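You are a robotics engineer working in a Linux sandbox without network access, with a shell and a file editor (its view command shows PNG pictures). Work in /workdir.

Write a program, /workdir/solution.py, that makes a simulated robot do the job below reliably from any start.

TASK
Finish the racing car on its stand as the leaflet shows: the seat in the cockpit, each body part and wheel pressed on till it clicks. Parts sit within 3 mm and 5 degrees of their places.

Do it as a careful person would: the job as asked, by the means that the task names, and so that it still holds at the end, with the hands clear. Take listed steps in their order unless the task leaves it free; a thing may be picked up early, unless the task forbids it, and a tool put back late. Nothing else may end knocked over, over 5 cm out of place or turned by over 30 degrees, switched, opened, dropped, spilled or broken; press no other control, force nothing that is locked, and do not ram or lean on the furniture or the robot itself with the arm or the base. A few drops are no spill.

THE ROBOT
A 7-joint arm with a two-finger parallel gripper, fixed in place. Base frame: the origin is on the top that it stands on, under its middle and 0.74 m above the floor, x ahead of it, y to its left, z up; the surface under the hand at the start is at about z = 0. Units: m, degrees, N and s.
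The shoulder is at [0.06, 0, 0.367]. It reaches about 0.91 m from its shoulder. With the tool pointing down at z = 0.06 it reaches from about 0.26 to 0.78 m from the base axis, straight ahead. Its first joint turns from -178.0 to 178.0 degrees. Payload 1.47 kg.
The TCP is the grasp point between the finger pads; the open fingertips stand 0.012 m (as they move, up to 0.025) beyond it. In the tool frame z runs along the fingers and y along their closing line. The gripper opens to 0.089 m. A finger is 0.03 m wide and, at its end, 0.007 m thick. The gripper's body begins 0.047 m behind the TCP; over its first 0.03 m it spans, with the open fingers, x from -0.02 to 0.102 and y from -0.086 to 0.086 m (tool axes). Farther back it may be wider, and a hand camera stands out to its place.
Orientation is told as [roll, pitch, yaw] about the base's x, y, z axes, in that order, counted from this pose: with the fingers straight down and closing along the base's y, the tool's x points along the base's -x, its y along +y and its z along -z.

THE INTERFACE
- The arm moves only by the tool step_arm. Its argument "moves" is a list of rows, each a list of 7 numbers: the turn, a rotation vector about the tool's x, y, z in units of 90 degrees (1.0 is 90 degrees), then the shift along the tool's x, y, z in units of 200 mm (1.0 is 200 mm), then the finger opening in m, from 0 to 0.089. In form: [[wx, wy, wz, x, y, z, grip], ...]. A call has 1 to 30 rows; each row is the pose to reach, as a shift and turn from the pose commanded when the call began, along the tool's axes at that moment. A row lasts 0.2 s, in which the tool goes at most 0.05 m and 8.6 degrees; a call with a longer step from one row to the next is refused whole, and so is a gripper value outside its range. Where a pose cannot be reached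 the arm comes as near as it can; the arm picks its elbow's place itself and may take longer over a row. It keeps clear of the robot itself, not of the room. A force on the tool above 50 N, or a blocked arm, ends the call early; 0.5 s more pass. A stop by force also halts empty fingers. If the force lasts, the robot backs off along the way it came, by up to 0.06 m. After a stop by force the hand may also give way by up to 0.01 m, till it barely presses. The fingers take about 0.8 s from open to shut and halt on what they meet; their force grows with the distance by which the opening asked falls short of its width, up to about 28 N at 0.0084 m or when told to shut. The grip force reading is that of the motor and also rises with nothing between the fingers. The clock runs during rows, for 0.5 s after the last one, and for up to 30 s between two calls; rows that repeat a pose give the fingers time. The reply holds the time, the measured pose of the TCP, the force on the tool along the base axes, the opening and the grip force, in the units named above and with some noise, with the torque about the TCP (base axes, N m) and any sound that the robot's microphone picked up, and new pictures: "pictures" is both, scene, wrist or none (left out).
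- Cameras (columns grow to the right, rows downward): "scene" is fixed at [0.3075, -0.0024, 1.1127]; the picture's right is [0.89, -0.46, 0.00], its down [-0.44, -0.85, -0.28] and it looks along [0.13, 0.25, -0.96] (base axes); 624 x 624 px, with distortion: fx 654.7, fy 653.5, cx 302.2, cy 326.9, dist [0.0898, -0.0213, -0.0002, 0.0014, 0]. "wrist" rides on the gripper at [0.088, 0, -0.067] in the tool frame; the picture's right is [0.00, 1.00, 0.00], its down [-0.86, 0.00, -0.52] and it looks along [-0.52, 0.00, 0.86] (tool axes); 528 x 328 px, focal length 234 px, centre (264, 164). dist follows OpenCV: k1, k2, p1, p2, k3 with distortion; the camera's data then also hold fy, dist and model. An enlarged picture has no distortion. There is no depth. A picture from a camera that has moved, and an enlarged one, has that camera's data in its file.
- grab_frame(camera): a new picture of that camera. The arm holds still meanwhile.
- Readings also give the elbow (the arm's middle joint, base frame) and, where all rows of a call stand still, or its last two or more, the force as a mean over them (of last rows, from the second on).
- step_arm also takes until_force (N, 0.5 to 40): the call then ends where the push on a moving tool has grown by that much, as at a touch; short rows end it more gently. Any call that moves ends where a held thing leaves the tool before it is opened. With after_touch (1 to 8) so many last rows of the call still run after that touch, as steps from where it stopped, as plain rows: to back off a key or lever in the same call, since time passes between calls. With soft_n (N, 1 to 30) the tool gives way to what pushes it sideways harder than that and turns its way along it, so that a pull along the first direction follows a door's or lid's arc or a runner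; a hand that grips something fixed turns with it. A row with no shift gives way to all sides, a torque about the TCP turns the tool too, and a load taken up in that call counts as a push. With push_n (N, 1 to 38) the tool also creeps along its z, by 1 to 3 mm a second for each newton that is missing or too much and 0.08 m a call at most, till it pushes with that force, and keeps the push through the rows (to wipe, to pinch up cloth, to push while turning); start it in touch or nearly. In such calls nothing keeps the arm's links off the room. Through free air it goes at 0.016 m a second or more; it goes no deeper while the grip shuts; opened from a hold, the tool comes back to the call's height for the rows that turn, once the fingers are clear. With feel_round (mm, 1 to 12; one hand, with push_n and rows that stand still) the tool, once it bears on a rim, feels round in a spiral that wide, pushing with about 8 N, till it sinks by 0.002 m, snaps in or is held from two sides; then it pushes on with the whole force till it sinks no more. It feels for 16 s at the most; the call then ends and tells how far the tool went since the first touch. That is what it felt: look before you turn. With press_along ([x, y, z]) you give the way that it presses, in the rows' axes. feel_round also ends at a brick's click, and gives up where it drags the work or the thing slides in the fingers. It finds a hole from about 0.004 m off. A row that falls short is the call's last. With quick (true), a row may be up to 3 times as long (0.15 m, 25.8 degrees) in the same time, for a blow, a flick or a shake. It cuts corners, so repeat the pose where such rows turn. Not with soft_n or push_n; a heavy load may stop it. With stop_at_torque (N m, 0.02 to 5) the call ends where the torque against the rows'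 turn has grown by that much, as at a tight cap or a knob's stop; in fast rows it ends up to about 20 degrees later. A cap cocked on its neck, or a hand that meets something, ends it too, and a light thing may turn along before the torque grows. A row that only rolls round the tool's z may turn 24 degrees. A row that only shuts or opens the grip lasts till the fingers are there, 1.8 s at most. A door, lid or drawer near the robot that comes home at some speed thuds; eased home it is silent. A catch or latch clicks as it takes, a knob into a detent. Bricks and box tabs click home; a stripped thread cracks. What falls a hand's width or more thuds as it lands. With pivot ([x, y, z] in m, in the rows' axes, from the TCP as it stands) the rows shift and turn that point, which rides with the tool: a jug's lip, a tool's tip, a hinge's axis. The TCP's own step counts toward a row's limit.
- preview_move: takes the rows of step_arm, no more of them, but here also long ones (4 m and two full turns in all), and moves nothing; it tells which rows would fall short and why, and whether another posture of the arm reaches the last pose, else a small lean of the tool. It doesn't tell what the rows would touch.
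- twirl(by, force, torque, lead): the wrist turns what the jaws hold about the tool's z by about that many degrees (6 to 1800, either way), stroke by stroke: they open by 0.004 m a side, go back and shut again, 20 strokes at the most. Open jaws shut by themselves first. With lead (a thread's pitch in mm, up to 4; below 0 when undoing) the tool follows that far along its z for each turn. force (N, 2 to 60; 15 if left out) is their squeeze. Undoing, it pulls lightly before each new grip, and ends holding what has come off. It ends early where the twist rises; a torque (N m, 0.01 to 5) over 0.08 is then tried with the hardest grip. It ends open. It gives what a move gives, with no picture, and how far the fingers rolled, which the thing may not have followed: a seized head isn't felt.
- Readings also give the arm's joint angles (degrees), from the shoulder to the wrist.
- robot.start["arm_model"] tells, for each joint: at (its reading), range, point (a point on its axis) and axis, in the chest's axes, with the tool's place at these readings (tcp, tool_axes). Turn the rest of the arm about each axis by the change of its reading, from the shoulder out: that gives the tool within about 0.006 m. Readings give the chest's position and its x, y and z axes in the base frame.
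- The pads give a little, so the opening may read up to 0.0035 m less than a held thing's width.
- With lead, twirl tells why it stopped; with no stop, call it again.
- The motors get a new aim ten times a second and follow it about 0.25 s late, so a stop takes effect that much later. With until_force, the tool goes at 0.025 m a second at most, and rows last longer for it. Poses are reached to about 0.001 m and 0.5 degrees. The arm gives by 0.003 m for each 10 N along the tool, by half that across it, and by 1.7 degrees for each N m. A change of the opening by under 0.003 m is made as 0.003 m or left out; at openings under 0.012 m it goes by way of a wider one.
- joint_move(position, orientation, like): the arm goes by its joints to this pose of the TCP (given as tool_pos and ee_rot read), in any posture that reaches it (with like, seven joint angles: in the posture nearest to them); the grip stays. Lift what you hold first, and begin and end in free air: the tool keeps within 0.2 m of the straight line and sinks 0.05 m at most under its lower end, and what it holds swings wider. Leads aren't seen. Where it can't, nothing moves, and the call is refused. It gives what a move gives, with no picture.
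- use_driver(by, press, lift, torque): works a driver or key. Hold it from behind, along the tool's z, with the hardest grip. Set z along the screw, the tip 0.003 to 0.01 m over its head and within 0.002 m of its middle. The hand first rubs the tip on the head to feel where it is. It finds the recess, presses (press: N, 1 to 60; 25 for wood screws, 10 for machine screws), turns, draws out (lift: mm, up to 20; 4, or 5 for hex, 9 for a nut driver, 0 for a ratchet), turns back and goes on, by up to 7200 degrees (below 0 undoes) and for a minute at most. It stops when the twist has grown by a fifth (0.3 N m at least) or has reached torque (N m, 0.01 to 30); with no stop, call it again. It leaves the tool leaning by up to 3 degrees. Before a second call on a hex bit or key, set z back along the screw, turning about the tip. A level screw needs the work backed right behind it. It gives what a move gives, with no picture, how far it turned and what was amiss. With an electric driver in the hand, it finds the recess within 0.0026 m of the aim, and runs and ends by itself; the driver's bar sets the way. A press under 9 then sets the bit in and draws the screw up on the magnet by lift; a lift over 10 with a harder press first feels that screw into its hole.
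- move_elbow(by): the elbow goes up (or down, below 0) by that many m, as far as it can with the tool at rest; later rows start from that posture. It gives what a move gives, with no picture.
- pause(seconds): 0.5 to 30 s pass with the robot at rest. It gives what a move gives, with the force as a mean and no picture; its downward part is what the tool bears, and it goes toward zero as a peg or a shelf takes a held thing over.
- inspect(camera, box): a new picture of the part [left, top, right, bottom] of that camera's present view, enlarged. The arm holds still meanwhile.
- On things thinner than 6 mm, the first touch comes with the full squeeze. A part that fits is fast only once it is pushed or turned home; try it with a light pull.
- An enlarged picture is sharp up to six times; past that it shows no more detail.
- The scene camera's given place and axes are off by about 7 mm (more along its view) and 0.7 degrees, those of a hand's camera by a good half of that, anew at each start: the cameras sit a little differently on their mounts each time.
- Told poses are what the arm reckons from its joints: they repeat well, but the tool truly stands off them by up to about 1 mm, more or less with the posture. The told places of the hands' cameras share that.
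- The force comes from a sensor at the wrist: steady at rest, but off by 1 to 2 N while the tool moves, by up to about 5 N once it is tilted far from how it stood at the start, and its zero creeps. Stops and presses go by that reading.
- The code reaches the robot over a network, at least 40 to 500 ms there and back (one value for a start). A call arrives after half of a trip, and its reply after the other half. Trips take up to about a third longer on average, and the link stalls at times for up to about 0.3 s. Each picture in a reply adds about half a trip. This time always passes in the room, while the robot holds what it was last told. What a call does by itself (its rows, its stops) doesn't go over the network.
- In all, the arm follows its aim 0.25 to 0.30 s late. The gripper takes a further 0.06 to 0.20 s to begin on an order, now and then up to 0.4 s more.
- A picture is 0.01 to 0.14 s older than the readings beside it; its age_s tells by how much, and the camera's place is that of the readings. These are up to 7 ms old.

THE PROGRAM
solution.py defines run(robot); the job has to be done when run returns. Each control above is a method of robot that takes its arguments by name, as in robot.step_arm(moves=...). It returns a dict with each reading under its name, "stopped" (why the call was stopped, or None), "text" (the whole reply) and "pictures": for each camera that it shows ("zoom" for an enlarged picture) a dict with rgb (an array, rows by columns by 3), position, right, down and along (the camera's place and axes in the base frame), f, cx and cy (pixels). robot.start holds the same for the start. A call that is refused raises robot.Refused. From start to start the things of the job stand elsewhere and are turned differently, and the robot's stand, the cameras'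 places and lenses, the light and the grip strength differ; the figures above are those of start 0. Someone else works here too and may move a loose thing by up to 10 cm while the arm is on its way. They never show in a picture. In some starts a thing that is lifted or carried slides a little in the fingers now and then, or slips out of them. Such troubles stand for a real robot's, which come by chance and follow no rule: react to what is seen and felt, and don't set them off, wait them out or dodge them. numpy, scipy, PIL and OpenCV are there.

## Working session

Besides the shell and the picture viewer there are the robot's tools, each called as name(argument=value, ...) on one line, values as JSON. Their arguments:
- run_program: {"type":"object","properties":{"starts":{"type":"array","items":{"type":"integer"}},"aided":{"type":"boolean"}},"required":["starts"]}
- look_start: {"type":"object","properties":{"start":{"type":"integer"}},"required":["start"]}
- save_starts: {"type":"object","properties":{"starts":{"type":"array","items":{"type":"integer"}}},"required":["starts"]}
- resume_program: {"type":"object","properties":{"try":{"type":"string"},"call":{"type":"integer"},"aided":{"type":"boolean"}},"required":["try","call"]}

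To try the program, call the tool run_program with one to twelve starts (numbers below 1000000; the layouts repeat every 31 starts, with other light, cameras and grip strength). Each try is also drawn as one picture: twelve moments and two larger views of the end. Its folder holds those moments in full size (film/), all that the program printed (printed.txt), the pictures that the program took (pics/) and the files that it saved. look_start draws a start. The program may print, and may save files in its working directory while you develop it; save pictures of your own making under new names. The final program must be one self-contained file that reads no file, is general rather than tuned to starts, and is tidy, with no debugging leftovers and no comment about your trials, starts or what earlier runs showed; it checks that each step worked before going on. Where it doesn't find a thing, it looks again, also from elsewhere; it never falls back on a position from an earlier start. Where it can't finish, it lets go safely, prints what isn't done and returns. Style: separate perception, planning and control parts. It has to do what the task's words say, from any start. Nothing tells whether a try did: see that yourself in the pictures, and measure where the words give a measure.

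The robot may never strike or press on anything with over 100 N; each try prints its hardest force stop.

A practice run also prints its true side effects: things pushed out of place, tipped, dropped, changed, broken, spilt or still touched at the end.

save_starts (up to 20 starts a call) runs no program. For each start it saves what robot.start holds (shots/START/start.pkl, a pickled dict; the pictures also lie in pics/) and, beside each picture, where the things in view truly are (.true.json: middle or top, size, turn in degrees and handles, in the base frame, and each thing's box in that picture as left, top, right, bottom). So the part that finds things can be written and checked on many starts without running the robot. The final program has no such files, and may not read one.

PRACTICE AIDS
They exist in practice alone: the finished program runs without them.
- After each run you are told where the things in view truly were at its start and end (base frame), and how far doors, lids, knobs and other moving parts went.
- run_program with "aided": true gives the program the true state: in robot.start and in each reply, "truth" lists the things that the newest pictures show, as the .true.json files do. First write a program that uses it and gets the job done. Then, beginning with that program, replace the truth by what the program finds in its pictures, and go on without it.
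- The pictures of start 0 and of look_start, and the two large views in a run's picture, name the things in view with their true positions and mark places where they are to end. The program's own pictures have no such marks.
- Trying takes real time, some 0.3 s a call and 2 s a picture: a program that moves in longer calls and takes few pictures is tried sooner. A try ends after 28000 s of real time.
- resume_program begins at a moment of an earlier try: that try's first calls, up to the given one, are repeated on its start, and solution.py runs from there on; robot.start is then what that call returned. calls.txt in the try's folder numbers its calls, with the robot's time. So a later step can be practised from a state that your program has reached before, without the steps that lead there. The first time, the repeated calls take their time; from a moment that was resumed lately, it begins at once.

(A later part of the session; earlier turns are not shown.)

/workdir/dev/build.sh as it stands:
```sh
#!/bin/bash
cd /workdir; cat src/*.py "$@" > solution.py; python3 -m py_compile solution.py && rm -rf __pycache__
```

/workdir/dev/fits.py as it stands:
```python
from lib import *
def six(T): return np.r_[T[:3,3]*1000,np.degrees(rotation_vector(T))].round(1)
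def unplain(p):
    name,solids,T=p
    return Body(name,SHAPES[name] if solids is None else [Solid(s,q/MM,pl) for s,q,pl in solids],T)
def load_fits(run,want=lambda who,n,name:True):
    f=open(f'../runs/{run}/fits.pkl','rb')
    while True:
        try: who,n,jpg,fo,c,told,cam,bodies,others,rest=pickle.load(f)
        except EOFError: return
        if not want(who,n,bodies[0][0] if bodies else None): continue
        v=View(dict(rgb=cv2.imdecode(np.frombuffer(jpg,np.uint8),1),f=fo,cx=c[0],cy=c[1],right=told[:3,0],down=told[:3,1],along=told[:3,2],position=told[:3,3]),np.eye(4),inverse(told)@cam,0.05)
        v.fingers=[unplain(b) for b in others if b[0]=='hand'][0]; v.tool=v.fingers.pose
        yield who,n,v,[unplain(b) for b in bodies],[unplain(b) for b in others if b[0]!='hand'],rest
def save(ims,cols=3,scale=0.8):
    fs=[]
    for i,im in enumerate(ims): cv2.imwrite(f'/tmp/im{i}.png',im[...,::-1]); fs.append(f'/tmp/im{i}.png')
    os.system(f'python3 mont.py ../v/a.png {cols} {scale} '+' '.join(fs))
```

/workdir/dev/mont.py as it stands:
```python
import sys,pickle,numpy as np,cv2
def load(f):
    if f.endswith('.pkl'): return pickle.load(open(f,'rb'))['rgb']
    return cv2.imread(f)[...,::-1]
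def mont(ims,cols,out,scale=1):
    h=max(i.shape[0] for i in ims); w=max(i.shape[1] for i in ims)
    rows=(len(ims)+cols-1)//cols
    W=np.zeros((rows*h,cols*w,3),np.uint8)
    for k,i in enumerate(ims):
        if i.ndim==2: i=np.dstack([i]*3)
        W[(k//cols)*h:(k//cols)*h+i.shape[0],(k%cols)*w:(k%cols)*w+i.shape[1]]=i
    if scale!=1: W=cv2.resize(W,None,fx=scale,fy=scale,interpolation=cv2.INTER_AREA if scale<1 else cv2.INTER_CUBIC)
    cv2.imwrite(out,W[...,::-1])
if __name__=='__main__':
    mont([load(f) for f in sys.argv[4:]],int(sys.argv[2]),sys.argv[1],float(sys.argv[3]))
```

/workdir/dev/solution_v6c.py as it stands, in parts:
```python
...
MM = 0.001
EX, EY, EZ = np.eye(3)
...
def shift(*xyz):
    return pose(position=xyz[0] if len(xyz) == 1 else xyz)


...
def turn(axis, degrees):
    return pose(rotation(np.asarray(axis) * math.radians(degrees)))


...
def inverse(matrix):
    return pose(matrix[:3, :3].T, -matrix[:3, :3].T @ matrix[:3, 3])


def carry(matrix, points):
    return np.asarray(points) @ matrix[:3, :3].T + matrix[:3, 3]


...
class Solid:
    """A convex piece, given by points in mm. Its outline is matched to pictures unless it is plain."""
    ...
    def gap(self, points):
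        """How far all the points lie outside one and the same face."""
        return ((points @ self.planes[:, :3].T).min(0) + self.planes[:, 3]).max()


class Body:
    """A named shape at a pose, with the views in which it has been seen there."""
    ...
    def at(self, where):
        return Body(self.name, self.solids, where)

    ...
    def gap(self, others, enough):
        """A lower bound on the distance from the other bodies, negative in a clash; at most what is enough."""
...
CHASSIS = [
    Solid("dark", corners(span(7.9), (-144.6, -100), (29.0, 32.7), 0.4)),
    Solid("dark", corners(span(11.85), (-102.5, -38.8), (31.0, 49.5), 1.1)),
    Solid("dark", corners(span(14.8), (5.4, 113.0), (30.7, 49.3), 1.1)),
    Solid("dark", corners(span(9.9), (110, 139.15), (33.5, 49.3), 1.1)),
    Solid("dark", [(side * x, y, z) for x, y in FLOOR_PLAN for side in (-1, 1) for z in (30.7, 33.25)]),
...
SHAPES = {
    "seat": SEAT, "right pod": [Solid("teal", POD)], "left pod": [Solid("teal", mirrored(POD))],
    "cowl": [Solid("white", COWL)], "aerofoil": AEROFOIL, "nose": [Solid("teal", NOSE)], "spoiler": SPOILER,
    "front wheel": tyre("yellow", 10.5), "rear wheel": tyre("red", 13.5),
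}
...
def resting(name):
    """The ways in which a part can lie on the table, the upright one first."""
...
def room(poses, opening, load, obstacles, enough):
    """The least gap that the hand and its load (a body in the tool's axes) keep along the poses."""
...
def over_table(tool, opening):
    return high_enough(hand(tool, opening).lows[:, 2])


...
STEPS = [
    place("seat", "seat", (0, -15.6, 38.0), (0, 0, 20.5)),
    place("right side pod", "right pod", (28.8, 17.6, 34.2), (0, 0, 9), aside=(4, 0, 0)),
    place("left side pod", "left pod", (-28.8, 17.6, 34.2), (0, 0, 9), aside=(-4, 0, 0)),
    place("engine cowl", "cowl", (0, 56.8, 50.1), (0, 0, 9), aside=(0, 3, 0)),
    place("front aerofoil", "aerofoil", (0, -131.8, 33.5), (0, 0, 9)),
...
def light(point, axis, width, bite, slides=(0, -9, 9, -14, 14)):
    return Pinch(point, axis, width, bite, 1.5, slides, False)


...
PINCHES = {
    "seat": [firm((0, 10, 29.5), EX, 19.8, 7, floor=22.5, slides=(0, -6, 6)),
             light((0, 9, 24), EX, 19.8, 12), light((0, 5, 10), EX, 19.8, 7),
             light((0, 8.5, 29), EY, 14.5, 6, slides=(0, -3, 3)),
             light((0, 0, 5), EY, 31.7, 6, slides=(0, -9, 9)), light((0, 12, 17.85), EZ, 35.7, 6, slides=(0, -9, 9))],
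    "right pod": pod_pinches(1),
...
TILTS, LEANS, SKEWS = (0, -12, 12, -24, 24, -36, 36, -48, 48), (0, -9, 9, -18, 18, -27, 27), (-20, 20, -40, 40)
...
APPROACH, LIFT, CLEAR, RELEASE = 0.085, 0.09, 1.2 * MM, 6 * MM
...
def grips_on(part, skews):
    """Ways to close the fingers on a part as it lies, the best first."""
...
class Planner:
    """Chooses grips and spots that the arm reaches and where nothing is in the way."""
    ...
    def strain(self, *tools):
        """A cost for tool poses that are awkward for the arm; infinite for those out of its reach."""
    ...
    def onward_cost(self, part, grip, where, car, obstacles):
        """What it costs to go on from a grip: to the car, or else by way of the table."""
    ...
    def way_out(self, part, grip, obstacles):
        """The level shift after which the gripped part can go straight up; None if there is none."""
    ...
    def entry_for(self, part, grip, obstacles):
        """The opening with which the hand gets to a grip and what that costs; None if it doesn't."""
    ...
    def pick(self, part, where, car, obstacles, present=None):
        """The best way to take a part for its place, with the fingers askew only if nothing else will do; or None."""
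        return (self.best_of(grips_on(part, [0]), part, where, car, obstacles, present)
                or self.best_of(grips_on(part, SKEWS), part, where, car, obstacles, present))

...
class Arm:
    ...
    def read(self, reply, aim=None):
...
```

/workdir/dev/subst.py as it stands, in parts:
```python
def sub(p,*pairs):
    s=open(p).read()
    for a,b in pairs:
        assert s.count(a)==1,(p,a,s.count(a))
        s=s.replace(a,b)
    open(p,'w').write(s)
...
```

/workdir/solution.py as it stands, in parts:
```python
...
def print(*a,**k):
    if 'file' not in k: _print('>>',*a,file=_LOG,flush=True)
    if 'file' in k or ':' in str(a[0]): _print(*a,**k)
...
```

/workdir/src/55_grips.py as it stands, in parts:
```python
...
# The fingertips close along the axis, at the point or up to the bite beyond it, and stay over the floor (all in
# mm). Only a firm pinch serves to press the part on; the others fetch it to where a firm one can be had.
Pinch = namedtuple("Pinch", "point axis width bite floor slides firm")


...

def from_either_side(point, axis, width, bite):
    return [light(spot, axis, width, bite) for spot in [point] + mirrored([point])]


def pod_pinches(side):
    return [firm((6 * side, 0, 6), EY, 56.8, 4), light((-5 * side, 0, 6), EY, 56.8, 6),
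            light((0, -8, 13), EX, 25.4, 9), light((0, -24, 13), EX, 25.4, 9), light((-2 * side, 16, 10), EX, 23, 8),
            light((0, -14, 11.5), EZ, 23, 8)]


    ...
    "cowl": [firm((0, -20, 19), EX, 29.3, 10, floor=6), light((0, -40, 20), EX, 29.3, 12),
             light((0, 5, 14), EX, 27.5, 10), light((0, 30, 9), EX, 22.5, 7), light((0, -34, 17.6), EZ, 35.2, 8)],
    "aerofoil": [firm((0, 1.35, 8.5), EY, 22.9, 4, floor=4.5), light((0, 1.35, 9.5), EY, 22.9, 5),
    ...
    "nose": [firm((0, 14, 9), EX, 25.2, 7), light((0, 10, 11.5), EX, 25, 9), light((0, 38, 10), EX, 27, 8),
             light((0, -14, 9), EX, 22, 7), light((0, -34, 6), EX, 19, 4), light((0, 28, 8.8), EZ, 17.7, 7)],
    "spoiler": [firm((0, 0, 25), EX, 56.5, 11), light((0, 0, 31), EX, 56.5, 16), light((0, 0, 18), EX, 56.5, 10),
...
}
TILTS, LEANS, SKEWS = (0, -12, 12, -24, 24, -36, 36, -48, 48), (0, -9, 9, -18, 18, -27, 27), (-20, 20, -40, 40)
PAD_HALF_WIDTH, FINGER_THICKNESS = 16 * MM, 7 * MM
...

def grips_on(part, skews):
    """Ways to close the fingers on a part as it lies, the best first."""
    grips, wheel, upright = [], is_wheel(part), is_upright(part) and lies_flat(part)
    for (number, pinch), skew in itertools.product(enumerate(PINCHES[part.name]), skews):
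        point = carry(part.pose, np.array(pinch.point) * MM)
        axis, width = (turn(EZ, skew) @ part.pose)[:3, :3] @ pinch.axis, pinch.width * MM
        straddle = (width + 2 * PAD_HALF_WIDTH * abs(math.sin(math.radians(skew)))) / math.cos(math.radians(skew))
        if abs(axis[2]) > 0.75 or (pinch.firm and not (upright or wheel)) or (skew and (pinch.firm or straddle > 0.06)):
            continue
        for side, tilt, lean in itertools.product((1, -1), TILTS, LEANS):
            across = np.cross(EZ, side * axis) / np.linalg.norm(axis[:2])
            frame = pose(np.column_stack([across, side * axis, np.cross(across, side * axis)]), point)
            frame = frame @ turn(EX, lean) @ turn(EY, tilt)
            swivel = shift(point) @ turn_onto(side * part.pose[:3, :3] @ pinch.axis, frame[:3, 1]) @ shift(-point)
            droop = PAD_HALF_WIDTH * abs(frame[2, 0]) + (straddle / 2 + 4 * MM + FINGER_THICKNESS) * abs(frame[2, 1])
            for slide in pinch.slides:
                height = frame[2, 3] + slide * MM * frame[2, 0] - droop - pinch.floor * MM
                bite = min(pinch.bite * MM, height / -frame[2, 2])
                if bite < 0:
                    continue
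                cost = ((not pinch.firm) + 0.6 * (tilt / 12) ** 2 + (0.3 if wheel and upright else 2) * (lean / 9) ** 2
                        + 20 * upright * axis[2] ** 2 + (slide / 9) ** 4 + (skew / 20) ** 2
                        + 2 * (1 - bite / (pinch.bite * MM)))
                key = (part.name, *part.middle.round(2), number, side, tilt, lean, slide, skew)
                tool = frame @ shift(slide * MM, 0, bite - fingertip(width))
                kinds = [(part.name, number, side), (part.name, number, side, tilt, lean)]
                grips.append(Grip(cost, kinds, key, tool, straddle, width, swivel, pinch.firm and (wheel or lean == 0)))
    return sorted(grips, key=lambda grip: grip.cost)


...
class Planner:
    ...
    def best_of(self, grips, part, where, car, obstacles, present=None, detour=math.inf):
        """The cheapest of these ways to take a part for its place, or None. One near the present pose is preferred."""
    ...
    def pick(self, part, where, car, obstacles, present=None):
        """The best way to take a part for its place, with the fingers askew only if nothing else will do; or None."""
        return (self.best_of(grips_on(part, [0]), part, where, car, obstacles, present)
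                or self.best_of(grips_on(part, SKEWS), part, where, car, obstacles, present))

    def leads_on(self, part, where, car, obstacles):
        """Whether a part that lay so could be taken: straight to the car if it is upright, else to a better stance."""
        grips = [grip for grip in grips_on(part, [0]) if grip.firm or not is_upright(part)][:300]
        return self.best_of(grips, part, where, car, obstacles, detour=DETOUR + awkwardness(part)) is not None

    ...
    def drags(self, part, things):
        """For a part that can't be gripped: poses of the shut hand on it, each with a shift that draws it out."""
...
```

View /workdir/v/a.png

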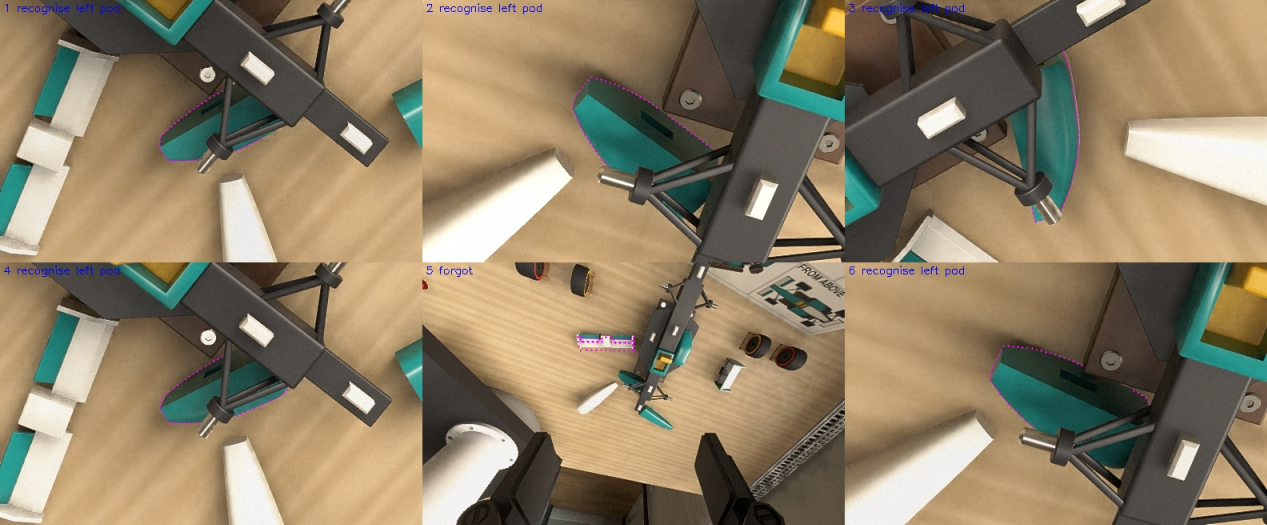

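```bash
cd /workdir; cp -r src dev/src_v6d_drag; cp dev/src_v6c/*.py src/; dev/build.sh; cmp solution.py dev/solution_v6c.py && echo restored; cd dev; cat > t_tail.py <<'EOF'
from fits import *
import lib
for side,n in ((1,'right pod'),(-1,'left pod')):
    PINCHES[n]=PINCHES[n]+[light((-3*side,14,8.7),EZ,17.5,6),light((-4*side,21,7),EZ,14.2,6)]
for run,s,part,known,_ in pickle.load(open('lodged.pkl','rb'))[2:3]:
    part=unplain(part); known=[unplain(k) for k in known]; car=known[0]; obs=known[1:]; things=known
    P=Planner(pickle.load(open(f'../shots/{s}/start.pkl','rb'))); where=[w for w in STEPS if w.part==part.name][0]
    t0=time.time(); pk=P.pick(part,where,car,obs); print(pk and (pk.grip.key,pk.opening,pk.draw),time.time()-t0)
    C=Counter(); ex={}
    for grip in grips_on(part,[0]+list(SKEWS)):
        num=grip.kinds[0][1]
        if num<6: continue
        if P.entry_for(part,grip,things) is None:
            op=grip.span+6.5*MM; poses=[grip.tool@shift(0,0,-k) for k in(0,0.02,0.04,0.06,APPROACH)]
            g={o.name:room(poses,op,None,[o],0.004) for o in things}; w=min(g,key=g.get)
            why='entry '+(w if g[w]<=CLEAR else 'table' if not over_table(grip.tool,op) else 'self'); 
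            if g[w]<=CLEAR and over_table(grip.tool,op): ex[num]=max(ex.get(num,(-9,)),(round(g[w]*1000,1),w,grip.key[4:]))
        elif P.strain(grip.tool,grip.tool@shift(0,0,-APPROACH))==math.inf: why='reach'
        else:
            gr=part.at(grip.swivel@part.pose)
            why='onward' if P.onward_cost(gr,grip,where,car,obs)==math.inf else 'swivel' if gr.gap(things,0)<part.gap(things,0) else 'wayout' if P.way_out(gr,grip,things) is None else 'OK'
        C[num,why]+=1
    print(sorted(C.items())); print(ex)
EOF
timeout 300 python3 t_tail.py
```

```text
restored
(('left pod', np.float64(0.37), np.float64(-0.04), np.float64(0.01), 7, 1, 12, 0, -9, 0), 0.0282, array([-0.025,  0.043,  0.002])) 1.6116459369659424
[((6, 'OK'), 12), ((6, 'entry aerofoil'), 19), ((6, 'entry car'), 1331), ((6, 'entry cowl'), 44), ((6, 'entry front wheel'), 3), ((6, 'entry nose'), 10), ((6, 'entry self'), 93), ((6, 'entry stand'), 78), ((6, 'entry table'), 5), ((6, 'reach'), 41), ((6, 'swivel'), 31), ((6, 'wayout'), 11), ((7, 'OK'), 31), ((7, 'entry aerofoil'), 14), ((7, 'entry car'), 1363), ((7, 'entry cowl'), 34), ((7, 'entry front wheel'), 8), ((7, 'entry nose'), 11), ((7, 'entry self'), 127), ((7, 'entry stand'), 120), ((7, 'entry table'), 7), ((7, 'reach'), 80), ((7, 'swivel'), 29), ((7, 'wayout'), 42)]
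{6: (np.float64(1.2), 'cowl', (6, 1, 12, 0, -9, 20)), 7: (np.float64(1.2), 'car', (7, 1, 24, 0, -9, -40))}
```

```bash
cd /workdir; cat > /tmp/ed.py <<'EOF'
exec(open('dev/subst.py').read())
sub('src/55_grips.py',
('''# mm). Only a firm pinch serves to press the part on; the others fetch it to where a firm one can be had.
Pinch = namedtuple("Pinch", "point axis width bite floor slides firm")
''','''# mm). Only a firm pinch serves to press the part on; the others fetch it to where a firm one can be had, and one
# on a taper is a last resort.
Pinch = namedtuple("Pinch", "point axis width bite floor slides firm tapered", defaults=[False])
'''),
('''def from_either_side(''','''def on_taper(point, axis, width, bite):
    return Pinch(point, axis, width, bite, 1.5, (0, -5, 5), False, True)


def from_either_side('''),
('''            light((0, -14, 11.5), EZ, 23, 8)]
''','''            light((0, -14, 11.5), EZ, 23, 8), on_taper((-3 * side, 17, 10.8), EZ, 21.7, 8),
            on_taper((-4 * side, 28, 9), EZ, 18.2, 7), on_taper((-2 * side, 29, 8), EX, 22, 6)]
'''),
('''light((0, -34, 17.6), EZ, 35.2, 8)],''','''light((0, -34, 17.6), EZ, 35.2, 8),
             on_taper((0, 10, 13.5), EZ, 27, 8), on_taper((0, 28, 10), EZ, 20, 7), on_taper((0, 44, 7), EZ, 14, 6),
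             on_taper((0, 48, 6), EX, 18, 4)],'''),
('''light((0, 28, 8.8), EZ, 17.7, 7)],''','''light((0, 28, 8.8), EZ, 17.7, 7),
             on_taper((0, 48, 8.8), EZ, 17.8, 7), on_taper((0, -5, 8.2), EZ, 16.4, 6),
             on_taper((0, -25, 7.2), EZ, 14.3, 5), on_taper((0, -42, 5.7), EZ, 11.4, 4)],'''),
('''def grips_on(part, skews):
    """Ways to close the fingers on a part as it lies, the best first."""''','''def grips_on(part, last_resort=False):
    """Ways to close the fingers on a part as it lies, the best first; as a last resort, askew or on a taper."""'''),
('''    for (number, pinch), skew in itertools.product(enumerate(PINCHES[part.name]), skews):
''','''    for (number, pinch), skew in itertools.product(enumerate(PINCHES[part.name]), SKEWS):
        if last_resort != bool(skew or pinch.tapered):
            continue
'''),
('''TILTS, LEANS, SKEWS = (0, -12, 12, -24, 24, -36, 36, -48, 48), (0, -9, 9, -18, 18, -27, 27), (-20, 20, -40, 40)''',
'''TILTS, LEANS, SKEWS = (0, -12, 12, -24, 24, -36, 36, -48, 48), (0, -9, 9, -18, 18, -27, 27), (0, -20, 20, -40, 40)'''),
('''(skew / 20) ** 2
                        + 2 *''','''(skew / 20) ** 2
                        + 2 * pinch.tapered + 2 *'''),
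('''        """The best way to take a part for its place, with the fingers askew only if nothing else will do; or None."""
        return (self.best_of(grips_on(part, [0]), part, where, car, obstacles, present)
                or self.best_of(grips_on(part, SKEWS), part, where, car, obstacles, present))
''','''        """The best way to take a part for its place; None if there is none."""
        return (self.best_of(grips_on(part), part, where, car, obstacles, present)
                or self.best_of(grips_on(part, last_resort=True), part, where, car, obstacles, present))
'''),
('grips = [grip for grip in grips_on(part, [0]) if','grips = [grip for grip in grips_on(part) if'))
EOF
python3 /tmp/ed.py; grep -n "grips_on\|PINCHES" src/*.py; cd dev; cat > t_lodge.py <<'EOF'
# t_lodge.py SEED N steps...: share of poses beside or under the car for which there is a grip or a drag
from fits import *
import lib
rng=np.random.default_rng(int(sys.argv[1])); N=int(sys.argv[2])
run,s,part,known,_=pickle.load(open('lodged.pkl','rb'))[6]; known=[unplain(k) for k in known]
T=known[0].pose; obs=[k for k in known if k.name in('stand','leaflet')]
P=Planner(pickle.load(open(f'../shots/{s}/start.pkl','rb'))); out=[]
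for k in map(int,sys.argv[3:]):
    where=STEPS[k]; solids=list(CHASSIS)
    for w in STEPS[:k]: solids+=[Solid(q.stuff,carry(w.pose,q.points)/MM,q.plain) for q in SHAPES[w.part]]
    car=Body('car',solids,T); C=Counter(); t0=time.time(); n=0; bad=[]
    while n<N:
        R=resting(where.part); r=R[rng.integers(len(R))]
        if r.high[2]>0.06: continue
        xy=rng.uniform([-0.085,-0.17],[0.085,0.15]); b=r.at(T@shift(*xy,0)@turn(EZ,rng.uniform(0,360))@r.pose)
        g=b.gap([car],0.05)
        if not 0.5*MM<g<14*MM or b.gap(obs,0.01)<0.002 or abs(xy[0])<0.02: continue
        n+=1
        if P.best_of(grips_on(b),b,where,car,obs): C['plain']+=1; continue
        G=grips_on(b,True); tap=lambda g:PINCHES[b.name][g.kinds[0][1]].tapered
        if P.best_of([g for g in G if not tap(g)],b,where,car,obs): C['skew']+=1; continue
        t=P.best_of([g for g in G if tap(g)],b,where,car,obs) is not None; d=next(P.drags(b,[car]+obs),None) is not None
        C[('taper' if t else '')+('drag' if d else '') or 'NONE']+=1
        if not t and not d: bad.append(six(inverse(T)@b.pose).round().tolist())
    print(where.title,dict(C),round(time.time()-t0),bad,flush=True)
EOF
(timeout 560 python3 t_lodge.py 1 40 0 1 3 4 > /tmp/l1.txt 2>&1 &); timeout 560 python3 t_lodge.py 2 40 5 6 7 10; sleep 5; cat /tmp/l1.txt
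```

```text
src/55_grips.py:66:WHEEL_PINCHES = ([firm((3.5, 0, 0), axis, 41.8, 8, slides=(0, -3, 3, -9, 9)) for axis in DIAMETERS]
src/55_grips.py:68:PINCHES = {
src/55_grips.py:87:    "front wheel": WHEEL_PINCHES,
src/55_grips.py:88:    "rear wheel": WHEEL_PINCHES,
src/55_grips.py:107:def grips_on(part, last_resort=False):
src/55_grips.py:110:    for (number, pinch), skew in itertools.product(enumerate(PINCHES[part.name]), SKEWS):
src/55_grips.py:162:    return 20.0 if degrees < 110 and any(abs(hinge @ pinch.axis) > 0.9 for pinch in PINCHES[part.name]) else 50.0
src/55_grips.py:187:    points = carry(part.pose, np.unique([pinch.point for pinch in PINCHES[part.name]], axis=0) * MM)[:, :2]
src/55_grips.py:322:        return (self.best_of(grips_on(part), part, where, car, obstacles, present)
src/55_grips.py:323:                or self.best_of(grips_on(part, last_resort=True), part, where, car, obstacles, present))
src/55_grips.py:327:        grips = [grip for grip in grips_on(part) if grip.firm or not is_upright(part)][:300]
nose cone {'drag': 2, 'plain': 27, 'taperdrag': 8, 'skew': 2, 'taper': 1} 51 []
tail spoiler {'plain': 36, 'drag': 2, 'NONE': 1, 'skew': 1} 43 [[-4.0, -102.0, 9.0, -44.0, -82.0, 101.0]]
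right front wheel {'plain': 33, 'drag': 2, 'NONE': 2, 'skew': 3} 71 [[-22.0, 99.0, 11.0, 32.0, 86.0, -32.0], [32.0, -121.0, 11.0, -75.0, 65.0, 75.0]]
left rear wheel {'plain': 27, 'NONE': 12, 'skew': 1} 85 [[47.0, -112.0, 14.0, -3.0, 90.0, 3.0], [-28.0, -123.0, 14.0, 27.0, 87.0, -27.0], [-44.0, -113.0, 14.0, -108.0, -33.0, -108.0], [27.0, 149.0, 21.0, 0.0, -0.0, -104.0], [-30.0, -127.0, 14.0, -42.0, 83.0, 42.0], [46.0, 133.0, 14.0, 43.0, 82.0, -43.0], [31.0, -119.0, 14.0, -76.0, 64.0, 76.0], [-54.0, -110.0, 14.0, 26.0, -87.0, 26.0], [44.0, -100.0, 14.0, 15.0, 89.0, -15.0], [33.0, -130.0, 14.0, -62.0, 73.0, 62.0], [-24.0, -96.0, 14.0, 65.0, -72.0, 65.0], [-45.0, -94.0, 14.0, -55.0, 77.0, 55.0]]
seat {'skew': 2, 'plain': 31, 'drag': 4, 'NONE': 3} 30 [[-54.0, 78.0, 10.0, -6.0, 90.0, 6.0], [46.0, -90.0, 16.0, -48.0, -95.0, 95.0], [36.0, 109.0, -0.0, 0.0, 0.0, 98.0]]
right side pod {'plain': 33, 'skew': 1, 'NONE': 2, 'taperdrag': 3, 'drag': 1} 46 [[-24.0, 102.0, -0.0, 0.0, -0.0, 124.0], [26.0, 101.0, 13.0, -32.0, 89.0, 30.0]]
engine cowl {'plain': 34, 'taperdrag': 4, 'drag': 2} 56 []
front aerofoil {'plain': 31, 'NONE': 1, 'drag': 8} 48 [[30.0, 90.0, 14.0, -79.0, 50.0, -51.0]]
```

```bash
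cd /workdir; cat > /tmp/ed.py <<'EOF'
exec(open('dev/subst.py').read())
sub('src/55_grips.py',
('''    points = carry(part.pose, np.unique([pinch.point for pinch in PINCHES[part.name]], axis=0) * MM)[:, :2]
    points = sorted(points, key=lambda point: math.dist(point, part.middle[:2]))
''','''    points = np.unique([pinch.point for pinch in PINCHES[part.name] if not pinch.tapered], axis=0) * MM
    points = sorted(carry(part.pose, points)[:, :2], key=lambda point: math.dist(point, part.middle[:2]))
'''))
EOF
python3 /tmp/ed.py; dev/build.sh dev/hooks.py dev/e9.py; for r in 049_start13 049_start14; do grep -n -A4 "DROP nose" runs/$r/log.txt | cut -c1-140; done; ls -d runs/05[2-9]* runs/06* | tr '\n' ' '
```

```text
388:  DROP nose [ 121.05  -60.18   86.32    0.06   -0.33 -179.98]
389-  ! travel INJECTED
390-  ! set_down INJECTED
391->> nose cone: INJECTED
392-  travel -> [-14.94   0.44   0.42 180.     0.   -27.  ] j [-7.0, -28.0, -6.0, 138.0, -5.0, 43.0, 4.0] call 583
342:  DROP nose [ 38.14 -81.61  76.92   0.06  -0.18   7.53]
343-  ! travel INJECTED
344->> nose cone: INJECTED
345-  travel -> [-62.18   0.44   0.42 180.    -0.   -27.  ] j [-43.0, -28.0, -17.0, 137.0, -14.0, 44.0, 11.0] call 517
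346-   rec#99 [0.239, -0.372, 0.015] ('nose', [0.2315, -0.3716, 0.0], -85.7, 1.0, 0.96)
runs/052_start5 runs/053_start23 runs/054_start23 runs/055_start23 runs/056_start39 runs/056_start40 runs/056_start41 runs/056_start42 runs/056_start43 runs/056_start44 runs/056_start45 runs/056_start46 runs/057_start14 runs/057_start2 runs/058_start14 runs/058_start22 runs/059_start22 runs/059_start6 runs/060_start16 runs/060_start28 runs/060_start4 runs/060_start9 runs/061_start47 runs/061_start48 runs/061_start49 runs/061_start50 runs/061_start51 runs/061_start52 runs/061_start53 runs/061_start54 runs/061_start55 runs/061_start56 runs/061_start57 runs/061_start58 runs/063_start49 runs/063_start54 runs/064_start49 runs/065_start49 runs/066_start49 runs/067_start49 runs/068_start49 runs/069_start49 
```

resume_program(try="075_start29", call=265, aided=true)

```text
start 29: the program ran to its end; ended at 546 s after 97 calls; force stops 0; side effects: none; picture: runs/079_start29/film.png
truly, at the start (base frame, m): racing seat middle [0.314, -0.112, 0.018], turned -29.0 degrees; front aerofoil middle [0.356, 0.047, 0.008], turned -28.0 degrees; nose cone middle [0.373, -0.168, 0.009], turned 24.0 degrees; left side pod middle [0.243, 0.082, 0.012], turned -14.0 degrees; right side pod middle [0.703, -0.244, 0.012], turned -69.0 degrees; engine cowl middle [0.281, -0.043, 0.018], turned -83.0 degrees; tail spoiler middle [0.548, -0.114, 0.021], turned 50.0 degrees; yellow-ringed slick tyre middle [0.375, 0.155, 0.024], turned -45.0 degrees; red-ringed slick tyre middle [0.322, 0.208, 0.024], turned -45.0 degrees; yellow-ringed slick tyre middle [0.607, -0.077, 0.024], turned -45.0 degrees; red-ringed slick tyre middle [0.661, -0.131, 0.024], turned -45.0 degrees
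truly, at the end (base frame, m): racing seat middle [0.438, -0.015, 0.056], turned -45.0 degrees; front aerofoil middle [0.356, 0.047, 0.008], turned -28.0 degrees; nose cone middle [0.372, -0.169, 0.009], turned 24.0 degrees; left side pod middle [0.442, 0.03, 0.046], turned -45.0 degrees; right side pod middle [0.482, -0.011, 0.046], turned -45.0 degrees; engine cowl middle [0.281, -0.043, 0.018], turned -83.0 degrees; tail spoiler middle [0.548, -0.114, 0.021], turned 50.0 degrees; yellow-ringed slick tyre middle [0.375, 0.155, 0.024], turned -45.0 degrees; red-ringed slick tyre middle [0.322, 0.208, 0.024], turned -45.0 degrees; yellow-ringed slick tyre middle [0.607, -0.077, 0.024], turned -45.0 degrees; red-ringed slick tyre middle [0.661, -0.131, 0.024], turned -46.0 degrees; car leaflet middle [0.651, 0.113, 0.133], turned -51.0 degrees
075_start29
left side pod: it slipped out of the fingers
True
```

```bash
cd /workdir; sed -e "s/'press_along': \[[^]]*\]//" runs/079_start29/log.txt | cut -c1-200 | head -60; cd dev; timeout 60 python3 mont.py ../v/a.png 4 0.6 $(ls ../runs/079_start29/o0*.jpg | head -12)
```

```text
  elbow [-28.0, -29.0, 19.0, 138.0, 15.0, 44.0, -11.0] [0. 0. 0. 0. 0. 0.] t: 391.5
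  travel -> [ -6.06   0.44   0.42 180.    -0.   -27.  ] j [-28.0, -29.0, 19.0, 138.0, 15.0, 44.0, -11.0] call 4
   rec#1 [0.359, -0.022, 0.015] ('left pod', [0.3708, -0.0325, 0.0128], 25.1, -0.03, 1.0)
  searched; missing []
  pick left pod ((7, 1, 12, 0, 0, 0), 0.0322, [-0.025, 0.043, 0.002], False)
  pick left pod ((7, 1, 12, 0, 0, 0), 0.0322, [-0.025, 0.043, 0.002], False)
  travel -> [  1.51   0.28   0.12 246.58 -10.43  -6.1 ] j [-14.0, -7.0, 15.0, 169.0, -41.0, 14.0, 105.0] call 11
   fit#2 refine left pod sup 1.00 moved [ 0.37 -0.71  0.01 -0.07 -1.63 -0.2 ]
  refine left pod [371.16 -33.26  12.92  18.84 -91.64  20.46]
  pick left pod ((7, -1, -12, 0, 0, 0), 0.0322, [-0.025, 0.043, 0.002], False)
  elbow [17.0, -7.0, -20.0, 170.0, -53.0, 15.0, -67.0] [0. 0. 0. 0. 0. 0.] t: 425.6
  travel -> [ 1.17  0.28  0.12 66.56 -9.85 -7.43] j [17.0, -7.0, -20.0, 170.0, -53.0, 15.0, -67.0] call 18
   fit#3 refine left pod sup 1.00 moved [-0.47  0.19 -0.25  0.77  0.52 -0.02]
  refine left pod [370.69 -33.06  12.68  19.48 -91.3   19.72]
  pick left pod ((7, -1, -12, 0, 0, 0), 0.0322, [-0.025, 0.043, 0.002], False)
   fit#4 refine left pod sup 1.00 moved [ 0.25 -0.73 -0.15 -0.12  0.09 -0.06]
  refine left pod [370.95 -33.8   12.51  19.35 -91.2   19.74]
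   fit#5 load_in left pod sup 0.50 moved [-0.17  0.05  0.   -0.    0.01  0.07]
   fit#6 load_in left pod sup 0.64 moved [ 0.07  0.11 -0.43  1.19  1.02 -1.85]
  travel -> [-21.81   0.47   0.05 115.9  -13.24   1.73] j [3.0, 35.0, -20.0, 125.0, -4.0, 25.0, -52.0] call 33
   call 34 step_arm {'until_force': 3.5} stopped in row 17: FORCE | force: [0.4, -0.2, 0.4] / gripper_width: 0.018
  push 3.5 True [ 494.8 -174.    33.4]
  set down
  pick left pod ((1, 1, -12, 9, 9, 0), 0.0708, [0.0, 0.0, 0.0], False)
  pick left pod ((1, 1, -12, 9, 9, 0), 0.0708, [0.0, 0.0, 0.0], False)
  travel -> [-22.29   0.44   0.11  22.29 -13.24  -7.42] j [-5.0, 17.0, -15.0, 140.0, -29.0, 20.0, -127.0] call 40
   fit#7 refine left pod sup 1.00 moved [ 1.04 -0.26  0.41  1.25  0.63  0.54]
  refine left pod [ 479.86 -203.14   13.22  -35.69  -86.22  -34.93]
  pick left pod ((1, 1, -12, 9, 9, 0), 0.0708, [0.0, 0.0, 0.0], False)
   fit#8 refine left pod sup 1.00 moved [ 0.49 -0.25  0.04  0.07 -0.28  0.64]
  refine left pod [ 480.38 -203.31   13.29  -35.07  -86.61  -34.59]
   fit#9 load_in left pod sup 0.65 moved [ 1.45 -1.14  0.01 -0.07 -0.01  7.18]
   call 53 step_arm {} stopped in row 20: the held thing left the tool | force: [-0.5, 0.4, 0.3] / gripper_width: 0.0423
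  ! follow it slipped out of the fingers
  ! travel it slipped out of the fingers
  ! set_down it slipped out of the fingers
>> left side pod: it slipped out of the fingers
   call 54 step_arm {} stopped in row 1: the held thing left the tool | force: [-0.4, 0.3, 0.3] / mean force: [-0.35, 0.36, 0.27] / gripper_width: 0.0423
  elbow [-69.0, -31.0, 28.0, 137.0, 23.0, 46.0, -18.0] [0. 0. 0. 0. 0. 0.] t: 494.2
  travel -> [-36.35   0.44   0.42 180.    -0.   -27.  ] j [-69.0, -31.0, 28.0, 137.0, 23.0, 46.0, -18.0] call 58
   rec#10 [0.488, -0.312, 0.015] ('left pod', [0.4906, -0.3124, -0.0001], -134.6, 1.0, 1.0)
  searched; missing []
  pick left pod ((0, -1, 0, 0, 0, 0), 0.0708, [0.0, 0.0, 0.0], True)
  elbow [-58.0, 34.0, 24.0, 113.0, -22.0, 37.0, 114.0] [0. 0. 0. 0. 0. 0.] t: 506.6
  travel -> [-35.32   0.53   0.11 279.25  -0.    -0.01] j [-58.0, 34.0, 24.0, 113.0, -22.0, 37.0, 114.0] call 66
   fit#11 refine left pod sup 1.00 moved [-0.6  -0.02  0.19 -0.02  0.02  0.16]
  refine left pod [ 490.02 -312.4     0.07    0.12    0.03 -134.42]
  pick left pod ((0, -1, 0, 0, 0, 0), 0.0708, [0.0, 0.0, 0.0], True)
   fit#12 refine left pod sup 1.00 moved [ 0.13 -0.14 -0.02  0.    0.01 -0.14]
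  refine left pod [ 490.15 -312.54    0.05    0.1     0.04 -134.56]
   fit#13 load_in left pod sup 1.00 moved [-0.18 -1.3   0.06 -0.01  0.01 -0.08]
  elbow [-39.0, 19.0, 39.0, 146.0, -34.0, 22.0, 76.0] [0. 0. 0. 0. 0. 0.] t: 526.0
  travel -> [  5.44   0.38   0.09 230.64  -0.11  -0.11] j [-39.0, 19.0, 39.0, 146.0, -34.0, 22.0, 76.0] call 82
   fit#14 load_in left pod sup 0.96 moved [ 0.23  0.   -0.06 -0.   -0.01  0.19]
   fit#15 load_in left pod sup 0.94 moved [ 0.12  0.01 -0.05  0.02 -0.    0.35]
   fit#0 car_seen_in car sup 0.70 moved [-0.17  0.13 -0.28  0.01  0.01 -0.04]
   call 87 step_arm {'until_force': 6.0} stopped in row 11: FORCE | force: [0.4, 0.7, 0.8] / gripper_width: 0.0571
  push 6.0 True [437.8  33.4  59.2]
   call 88 step_arm {'until_force': 26.0} stopped in row 14: FORCE | force: [0.5, 0.1, 0.6] / gripper_width: 0.0568 / heard: snap
  push 26.0 True [437.8  33.5  56.2]
```

View /workdir/v/a.png

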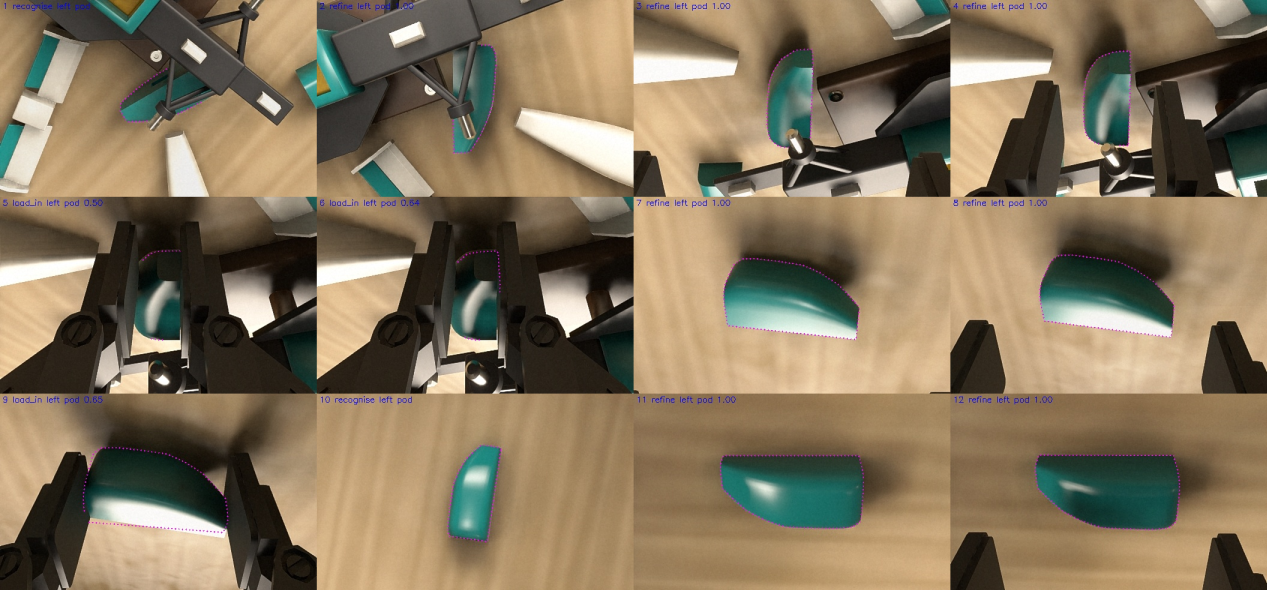

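```bash
cd /workdir; sed -i "s/^CASES,PART,TITLE=.*/CASES,PART,TITLE=[('049_start13',13),('049_start14',14)],'nose','nose cone'/" dev/e9.py; dev/build.sh dev/hooks.py dev/e9.py; sed -n 574,584p runs/049_start13/calls.txt | tr '\n' ';'; echo; sed -n 509,518p runs/049_start14/calls.txt | tr '\n' ';'; echo; grep -n "rec#.*nose" runs/049_start13/log.txt runs/049_start14/log.txt | cut -c1-150; python3 - <<'EOF'
import pickle
for s in (13,14): print(pickle.load(open(f'/workdir/shots/{s}/start.pkl','rb'))['tool_pos'])
EOF
```

```text
574 842.2 s preview_move;575 847.6 s step_arm;576 849.5 s step_arm;577 850.5 s step_arm;578 851.5 s step_arm;579 852.9 s step_arm;580 853.9 s step_arm;581 855.2 s step_arm;582 855.2 s preview_move;583 859.5 s step_arm;584 861.5 s step_arm;
509 698.1 s step_arm;510 698.2 s preview_move;511 701.5 s step_arm;512 702.5 s step_arm;513 703.9 s step_arm;514 704.8 s step_arm;515 706.0 s step_arm;516 706.1 s preview_move;517 710.1 s step_arm;518 712.1 s step_arm;
runs/049_start13/log.txt:22:   rec#10 [0.819, -0.062, 0.015] ('nose', [0.8319, -0.0577, -0.0], 98.8, 1.0, 0.97)
runs/049_start13/log.txt:393:   rec#106 [0.477, -0.05, 0.015] ('nose', [0.4775, -0.0411, 0.0111], 131.3, -0.02, 0.99)
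runs/049_start13/log.txt:398:   rec#107 [0.481, -0.049, 0.015] ('nose', [0.4781, -0.0426, 0.0108], 132.1, 0.08, 0.95)
runs/049_start13/log.txt:409:   rec#110 [0.476, -0.053, 0.015] ('nose', [0.4775, -0.0415, 0.0111], 131.5, 0.0, 0.97)
runs/049_start13/log.txt:417:   rec#112 [0.477, -0.051, 0.015] ('nose', [0.4775, -0.041, 0.0113], 131.1, -0.04, 1.0)
runs/049_start13/log.txt:422:   rec#113 [0.48, -0.05, 0.015] ('nose', [0.4781, -0.0425, 0.011], 131.9, 0.06, 0.96)
runs/049_start14/log.txt:22:   rec#9 [0.272, -0.608, 0.015] ('nose', [0.2661, -0.6182, -0.0001], -30.8, 1.0, 1.0)
runs/049_start14/log.txt:346:   rec#99 [0.239, -0.372, 0.015] ('nose', [0.2315, -0.3716, 0.0], -85.7, 1.0, 0.96)
runs/049_start14/log.txt:352:   rec#100 [0.246, -0.37, 0.015] ('nose', [0.2314, -0.3712, 0.0], -85.8, 1.0, 1.0)
runs/049_start14/log.txt:359:   rec#102 [0.233, -0.374, 0.015] ('nose', [0.2311, -0.3717, 0.0003], -86.0, 1.0, 0.99)
runs/049_start14/log.txt:367:   rec#104 [0.239, -0.372, 0.015] ('nose', [0.2314, -0.3715, 0.0001], -85.8, 1.0, 0.97)
runs/049_start14/log.txt:373:   rec#105 [0.246, -0.37, 0.015] ('nose', [0.2313, -0.3713, 0.0], -85.8, 1.0, 1.0)
[0.4351, 0.1844, 0.3427]
[0.3953, -0.3222, 0.2895]
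```

```bash
cd /workdir; sed -i "s/^CASES,PART,TITLE=.*/CASES,PART,TITLE=[('049_start13',13)],'nose','nose cone'/" dev/e9.py; dev/build.sh dev/hooks.py dev/e9.py
```

```text
(no output)
```

resume_program(try="049_start13", call=581, aided=true)

```text
start 13: the program ran to its end; ended at 1077 s after 143 calls; force stops 0; side effects: none; picture: runs/080_start13/film.png
truly, at the start (base frame, m): racing seat middle [0.454, -0.112, 0.018], turned -121.0 degrees; front aerofoil middle [0.251, -0.033, 0.008], turned -99.0 degrees; nose cone middle [0.832, -0.057, 0.009], turned 99.0 degrees; left side pod middle [0.45, 0.105, 0.012], turned -114.0 degrees; right side pod middle [0.428, -0.198, 0.012], turned 117.0 degrees; engine cowl middle [0.351, 0.048, 0.018], turned 97.0 degrees; tail spoiler middle [0.59, -0.326, 0.021], turned -142.0 degrees; yellow-ringed slick tyre middle [0.375, 0.155, 0.024], turned -45.0 degrees; red-ringed slick tyre middle [0.322, 0.208, 0.024], turned -45.0 degrees; yellow-ringed slick tyre middle [0.607, -0.077, 0.024], turned -45.0 degrees; red-ringed slick tyre middle [0.661, -0.131, 0.024], turned -45.0 degrees; car leaflet middle [0.642, 0.139, 0.133], turned -47.0 degrees
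truly, at the end (base frame, m): racing seat middle [0.439, -0.014, 0.056], turned -45.0 degrees; front aerofoil middle [0.356, -0.097, 0.041], turned -45.0 degrees; nose cone middle [0.386, -0.067, 0.059], turned -45.0 degrees; left side pod middle [0.442, 0.03, 0.046], turned -45.0 degrees; right side pod middle [0.482, -0.011, 0.046], turned -45.0 degrees; engine cowl middle [0.49, 0.037, 0.068], turned -44.0 degrees; tail spoiler middle [0.59, -0.326, 0.021], turned -142.0 degrees; yellow-ringed slick tyre middle [0.375, 0.155, 0.024], turned -45.0 degrees; red-ringed slick tyre middle [0.322, 0.208, 0.024], turned -45.0 degrees; yellow-ringed slick tyre middle [0.608, -0.077, 0.024], turned -45.0 degrees; red-ringed slick tyre middle [0.661, -0.131, 0.024], turned -45.0 degrees; car leaflet middle [0.642, 0.139, 0.133], turned -47.0 degrees
049_start13
nose cone: it slipped out of the fingers
nose cone: it slipped out of the fingers
True
```

```bash
cd /workdir; sed -e "s/'press_along': \[[^]]*\]//" runs/080_start13/log.txt | grep -v "elbow\|  refine" | cut -c1-170 | head -70; cd dev; timeout 60 python3 mont.py ../v/a.png 5 0.48 $(ls ../runs/080_start13/o0*.jpg | head -20)
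```

```text
  travel -> [ -5.81   0.44   0.42 180.     0.   -27.  ] j [-2.0, -27.0, -3.0, 138.0, -2.0, 43.0, 2.0] call 2
   rec#1 [0.477, -0.051, 0.015] ('nose', [0.4776, -0.0411, 0.0114], 131.0, -0.05, 1.0)
  searched; missing []
  pick nose ((6, 1, 0, 18, 0, 0), 0.0318, [0.01, 0.0, 0.002], False)
  travel -> [-14.58   0.42   0.11 124.62  11.71  16.96] j [-4.0, 27.0, -15.0, 120.0, 21.0, 55.0, -75.0] call 8
   fit#2 refine nose sup 1.00 moved [ 0.27  0.61 -0.34 -2.99  1.17  1.23]
  pick nose ((6, 1, 0, 18, 0, 0), 0.0318, [0.01, 0.0, 0.002], False)
   fit#3 refine nose sup 0.99 moved [ 0.3   0.46 -0.86 -0.68  0.63  0.34]
   fit#4 load_in nose sup 0.99 moved [ 0.79  0.04 -0.06 -0.07 -0.02 -0.  ]
   call 23 step_arm {} stopped in row 6: the held thing left the tool | force: [0.4, -1.0, -0.5] / gripper_width: 0.0
  ! follow it slipped out of the fingers
  ! travel it slipped out of the fingers
  ! set_down it slipped out of the fingers
>> nose cone: it slipped out of the fingers
  travel -> [-15.76   0.44   0.42 180.     0.   -27.  ] j [-2.0, -28.0, -12.0, 138.0, -10.0, 43.0, 7.0] call 27
   rec#5 [0.473, -0.079, 0.015] ('nose', [0.4771, -0.0696, 0.0105], 111.8, 0.09, 0.97)
  searched; missing []
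  pick nose ((5, 1, -36, 9, 0, 0), 0.0242, [0.0, 0.0, 0.0], False)
  travel -> [ -8.67   0.46   0.1  147.95 -15.5   32.7 ] j [2.0, 45.0, -7.0, 92.0, -8.0, 78.0, -23.0] call 33
   fit#6 refine nose sup 0.83 moved [-1.65 -0.8  -0.22  1.16  1.23  1.52]
  pick nose ((5, 1, -36, 9, 0, 0), 0.0242, [0.005, 0.0, 0.002], False)
   fit#7 refine nose sup 0.79 moved [ 0.45 -0.19 -0.47  4.6   2.06 -0.03]
   fit#8 load_in nose sup 0.57 moved [ 1.69 -0.85 -0.04 -0.07 -0.07  1.85]
  travel -> [-32.38   0.53   0.05 285.83 -55.67  17.46] j [-1.0, 68.0, -20.0, 74.0, -27.0, 79.0, 138.0] call 50
   call 51 step_arm {'until_force': 3.5} stopped in row 18: FORCE | force: [-1.0, -1.8, -0.3] / gripper_width: 0.0172
  push 3.5 True [ 509.2 -284.9   33.4]
  set down
  pick nose ((4, 1, -12, 9, 0, 0), 0.033, [0.0, 0.0, 0.0], False)
  travel -> [-32.61   0.51   0.19  11.43 -11.24  -9.87] j [-55.0, 17.0, 26.0, 125.0, -34.0, 35.0, -139.0] call 59
   fit#9 refine nose sup 0.98 moved [-1.02  2.26  0.15  0.05 -0.18 -1.93]
  pick nose ((4, 1, -12, 0, 0, 0), 0.033, [0.0, 0.0, 0.0], False)
  travel -> [-34.21   0.51   0.19  12.72  -2.48 -11.74] j [-64.0, 14.0, 30.0, 130.0, -22.0, 27.0, -150.0] call 65
   fit#10 refine nose sup 1.00 moved [ 0.69 -0.48 -1.3   0.24  0.28 -0.93]
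  pick nose ((4, 1, -12, 0, 0, 0), 0.033, [0.0, 0.0, 0.0], False)
   fit#11 refine nose sup 0.99 moved [ 0.19 -1.16 -0.97  0.53  0.46  0.23]
   fit#12 load_in nose sup 0.96 moved [ 0.22 -0.31 -0.06 -0.02  0.03  0.14]
  travel -> [-53.34   0.55   0.05  81.42  63.47   8.84] j [-93.0, 73.0, 30.0, 73.0, 26.0, 75.0, -134.0] call 78
   call 79 step_arm {'until_force': 3.5} stopped in row 28: FORCE | force: [0.2, -1.0, 1.7] / gripper_width: 0.0158
  push 3.5 True [ 391.2 -444.3   24.8]
  set down
  travel -> [-53.31   0.44   0.42 180.    -0.   -27.  ] j [-69.0, -29.0, 14.0, 138.0, 11.0, 43.0, -8.0] call 86
   rec#13 [0.432, -0.403, 0.015] ('nose', [0.4277, -0.4088, 0.0001], -44.9, 1.0, 1.0)
  searched; missing []
  pick nose ((0, 1, 0, 0, 0, 0), 0.0392, [0.0, 0.0, 0.0], True)
  travel -> [-46.57   0.55   0.11  88.34  -0.     0.  ] j [-60.0, 34.0, 15.0, 109.0, -13.0, 38.0, -83.0] call 92
   fit#14 refine nose sup 1.00 moved [ 0.2   0.79  0.03  0.08 -0.08  0.03]
  pick nose ((0, 1, 0, 0, 0, 0), 0.0392, [0.0, 0.0, 0.0], True)
   fit#15 refine nose sup 1.00 moved [ 0.3   0.07  0.13  0.09 -0.1  -0.  ]
   fit#16 load_in nose sup 0.89 moved [ 0.6  -1.86  0.   -0.01  0.12 -0.62]
   call 104 step_arm {'until_force': 6.0} stopped in row 6: the held thing left the tool | force: [-0.2, -0.1, -0.2] / gripper_width: 0.0
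  ! follow it slipped out of the fingers
>> nose cone: it slipped out of the fingers
  travel -> [-46.35   0.44   0.42 180.    -0.   -27.  ] j [-64.0, -28.0, 15.0, 137.0, 12.0, 44.0, -9.0] call 108
   rec#17 [0.437, -0.403, 0.015] ('nose', [0.4331, -0.4086, 0.0], -47.2, 1.0, 1.0)
  searched; missing []
  pick nose ((0, -1, 0, 0, 0, 0), 0.0392, [0.0, 0.0, 0.0], True)
  travel -> [-46.15   0.55   0.11 271.04  -0.    -0.01] j [-61.0, 35.0, 16.0, 108.0, -15.0, 39.0, 101.0] call 114
   fit#18 refine nose sup 1.00 moved [-1.02 -0.83 -0.14 -0.01  0.01 -0.01]
  pick nose ((0, -1, 0, 0, 0, 0), 0.0392, [0.0, 0.0, 0.0], True)
   fit#19 refine nose sup 1.00 moved [ 0.13  0.11 -0.03  0.    0.    0.01]
   fit#20 load_in nose sup 0.76 moved [ 0.47 -0.19  0.04  0.    0.06 -0.18]
  travel -> [ -9.98   0.34   0.11 305.19   0.13  -0.17] j [-42.0, 7.0, 30.0, 156.0, -9.0, 18.0, 132.0] call 128
   fit#21 load_in nose sup 0.77 moved [-0.03 -0.58 -0.01  0.    0.04  0.33]
   fit#22 load_in nose sup 0.74 moved [-0.05 -0.43 -0.01  0.    0.04  0.14]
   fit#0 car_seen_in car sup 0.91 moved [-0.47 -1.1  -0.64  0.12 -0.06 -0.09]
   call 133 step_arm {'until_force': 6.0} stopped in row 6: FORCE | force: [-0.5, -0.4, 0.2] / gripper_width: 0.0257
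  push 6.0 True [396.3 -57.8  81.3]
   call 134 step_arm {'push_n': 9.0, 'feel_round': 2, } stopped in row 11: it sank and bears again, or is held from two sides | force: [0.1, -1.1, 1.4] / mean force: [-2.
  feel 2 [395.2 -58.   76.2]
   call 135 step_arm {'until_force': 6.0} stopped in row 4: FORCE | force: [0.1, -1.0, 0.4] / gripper_width: 0.0257
```

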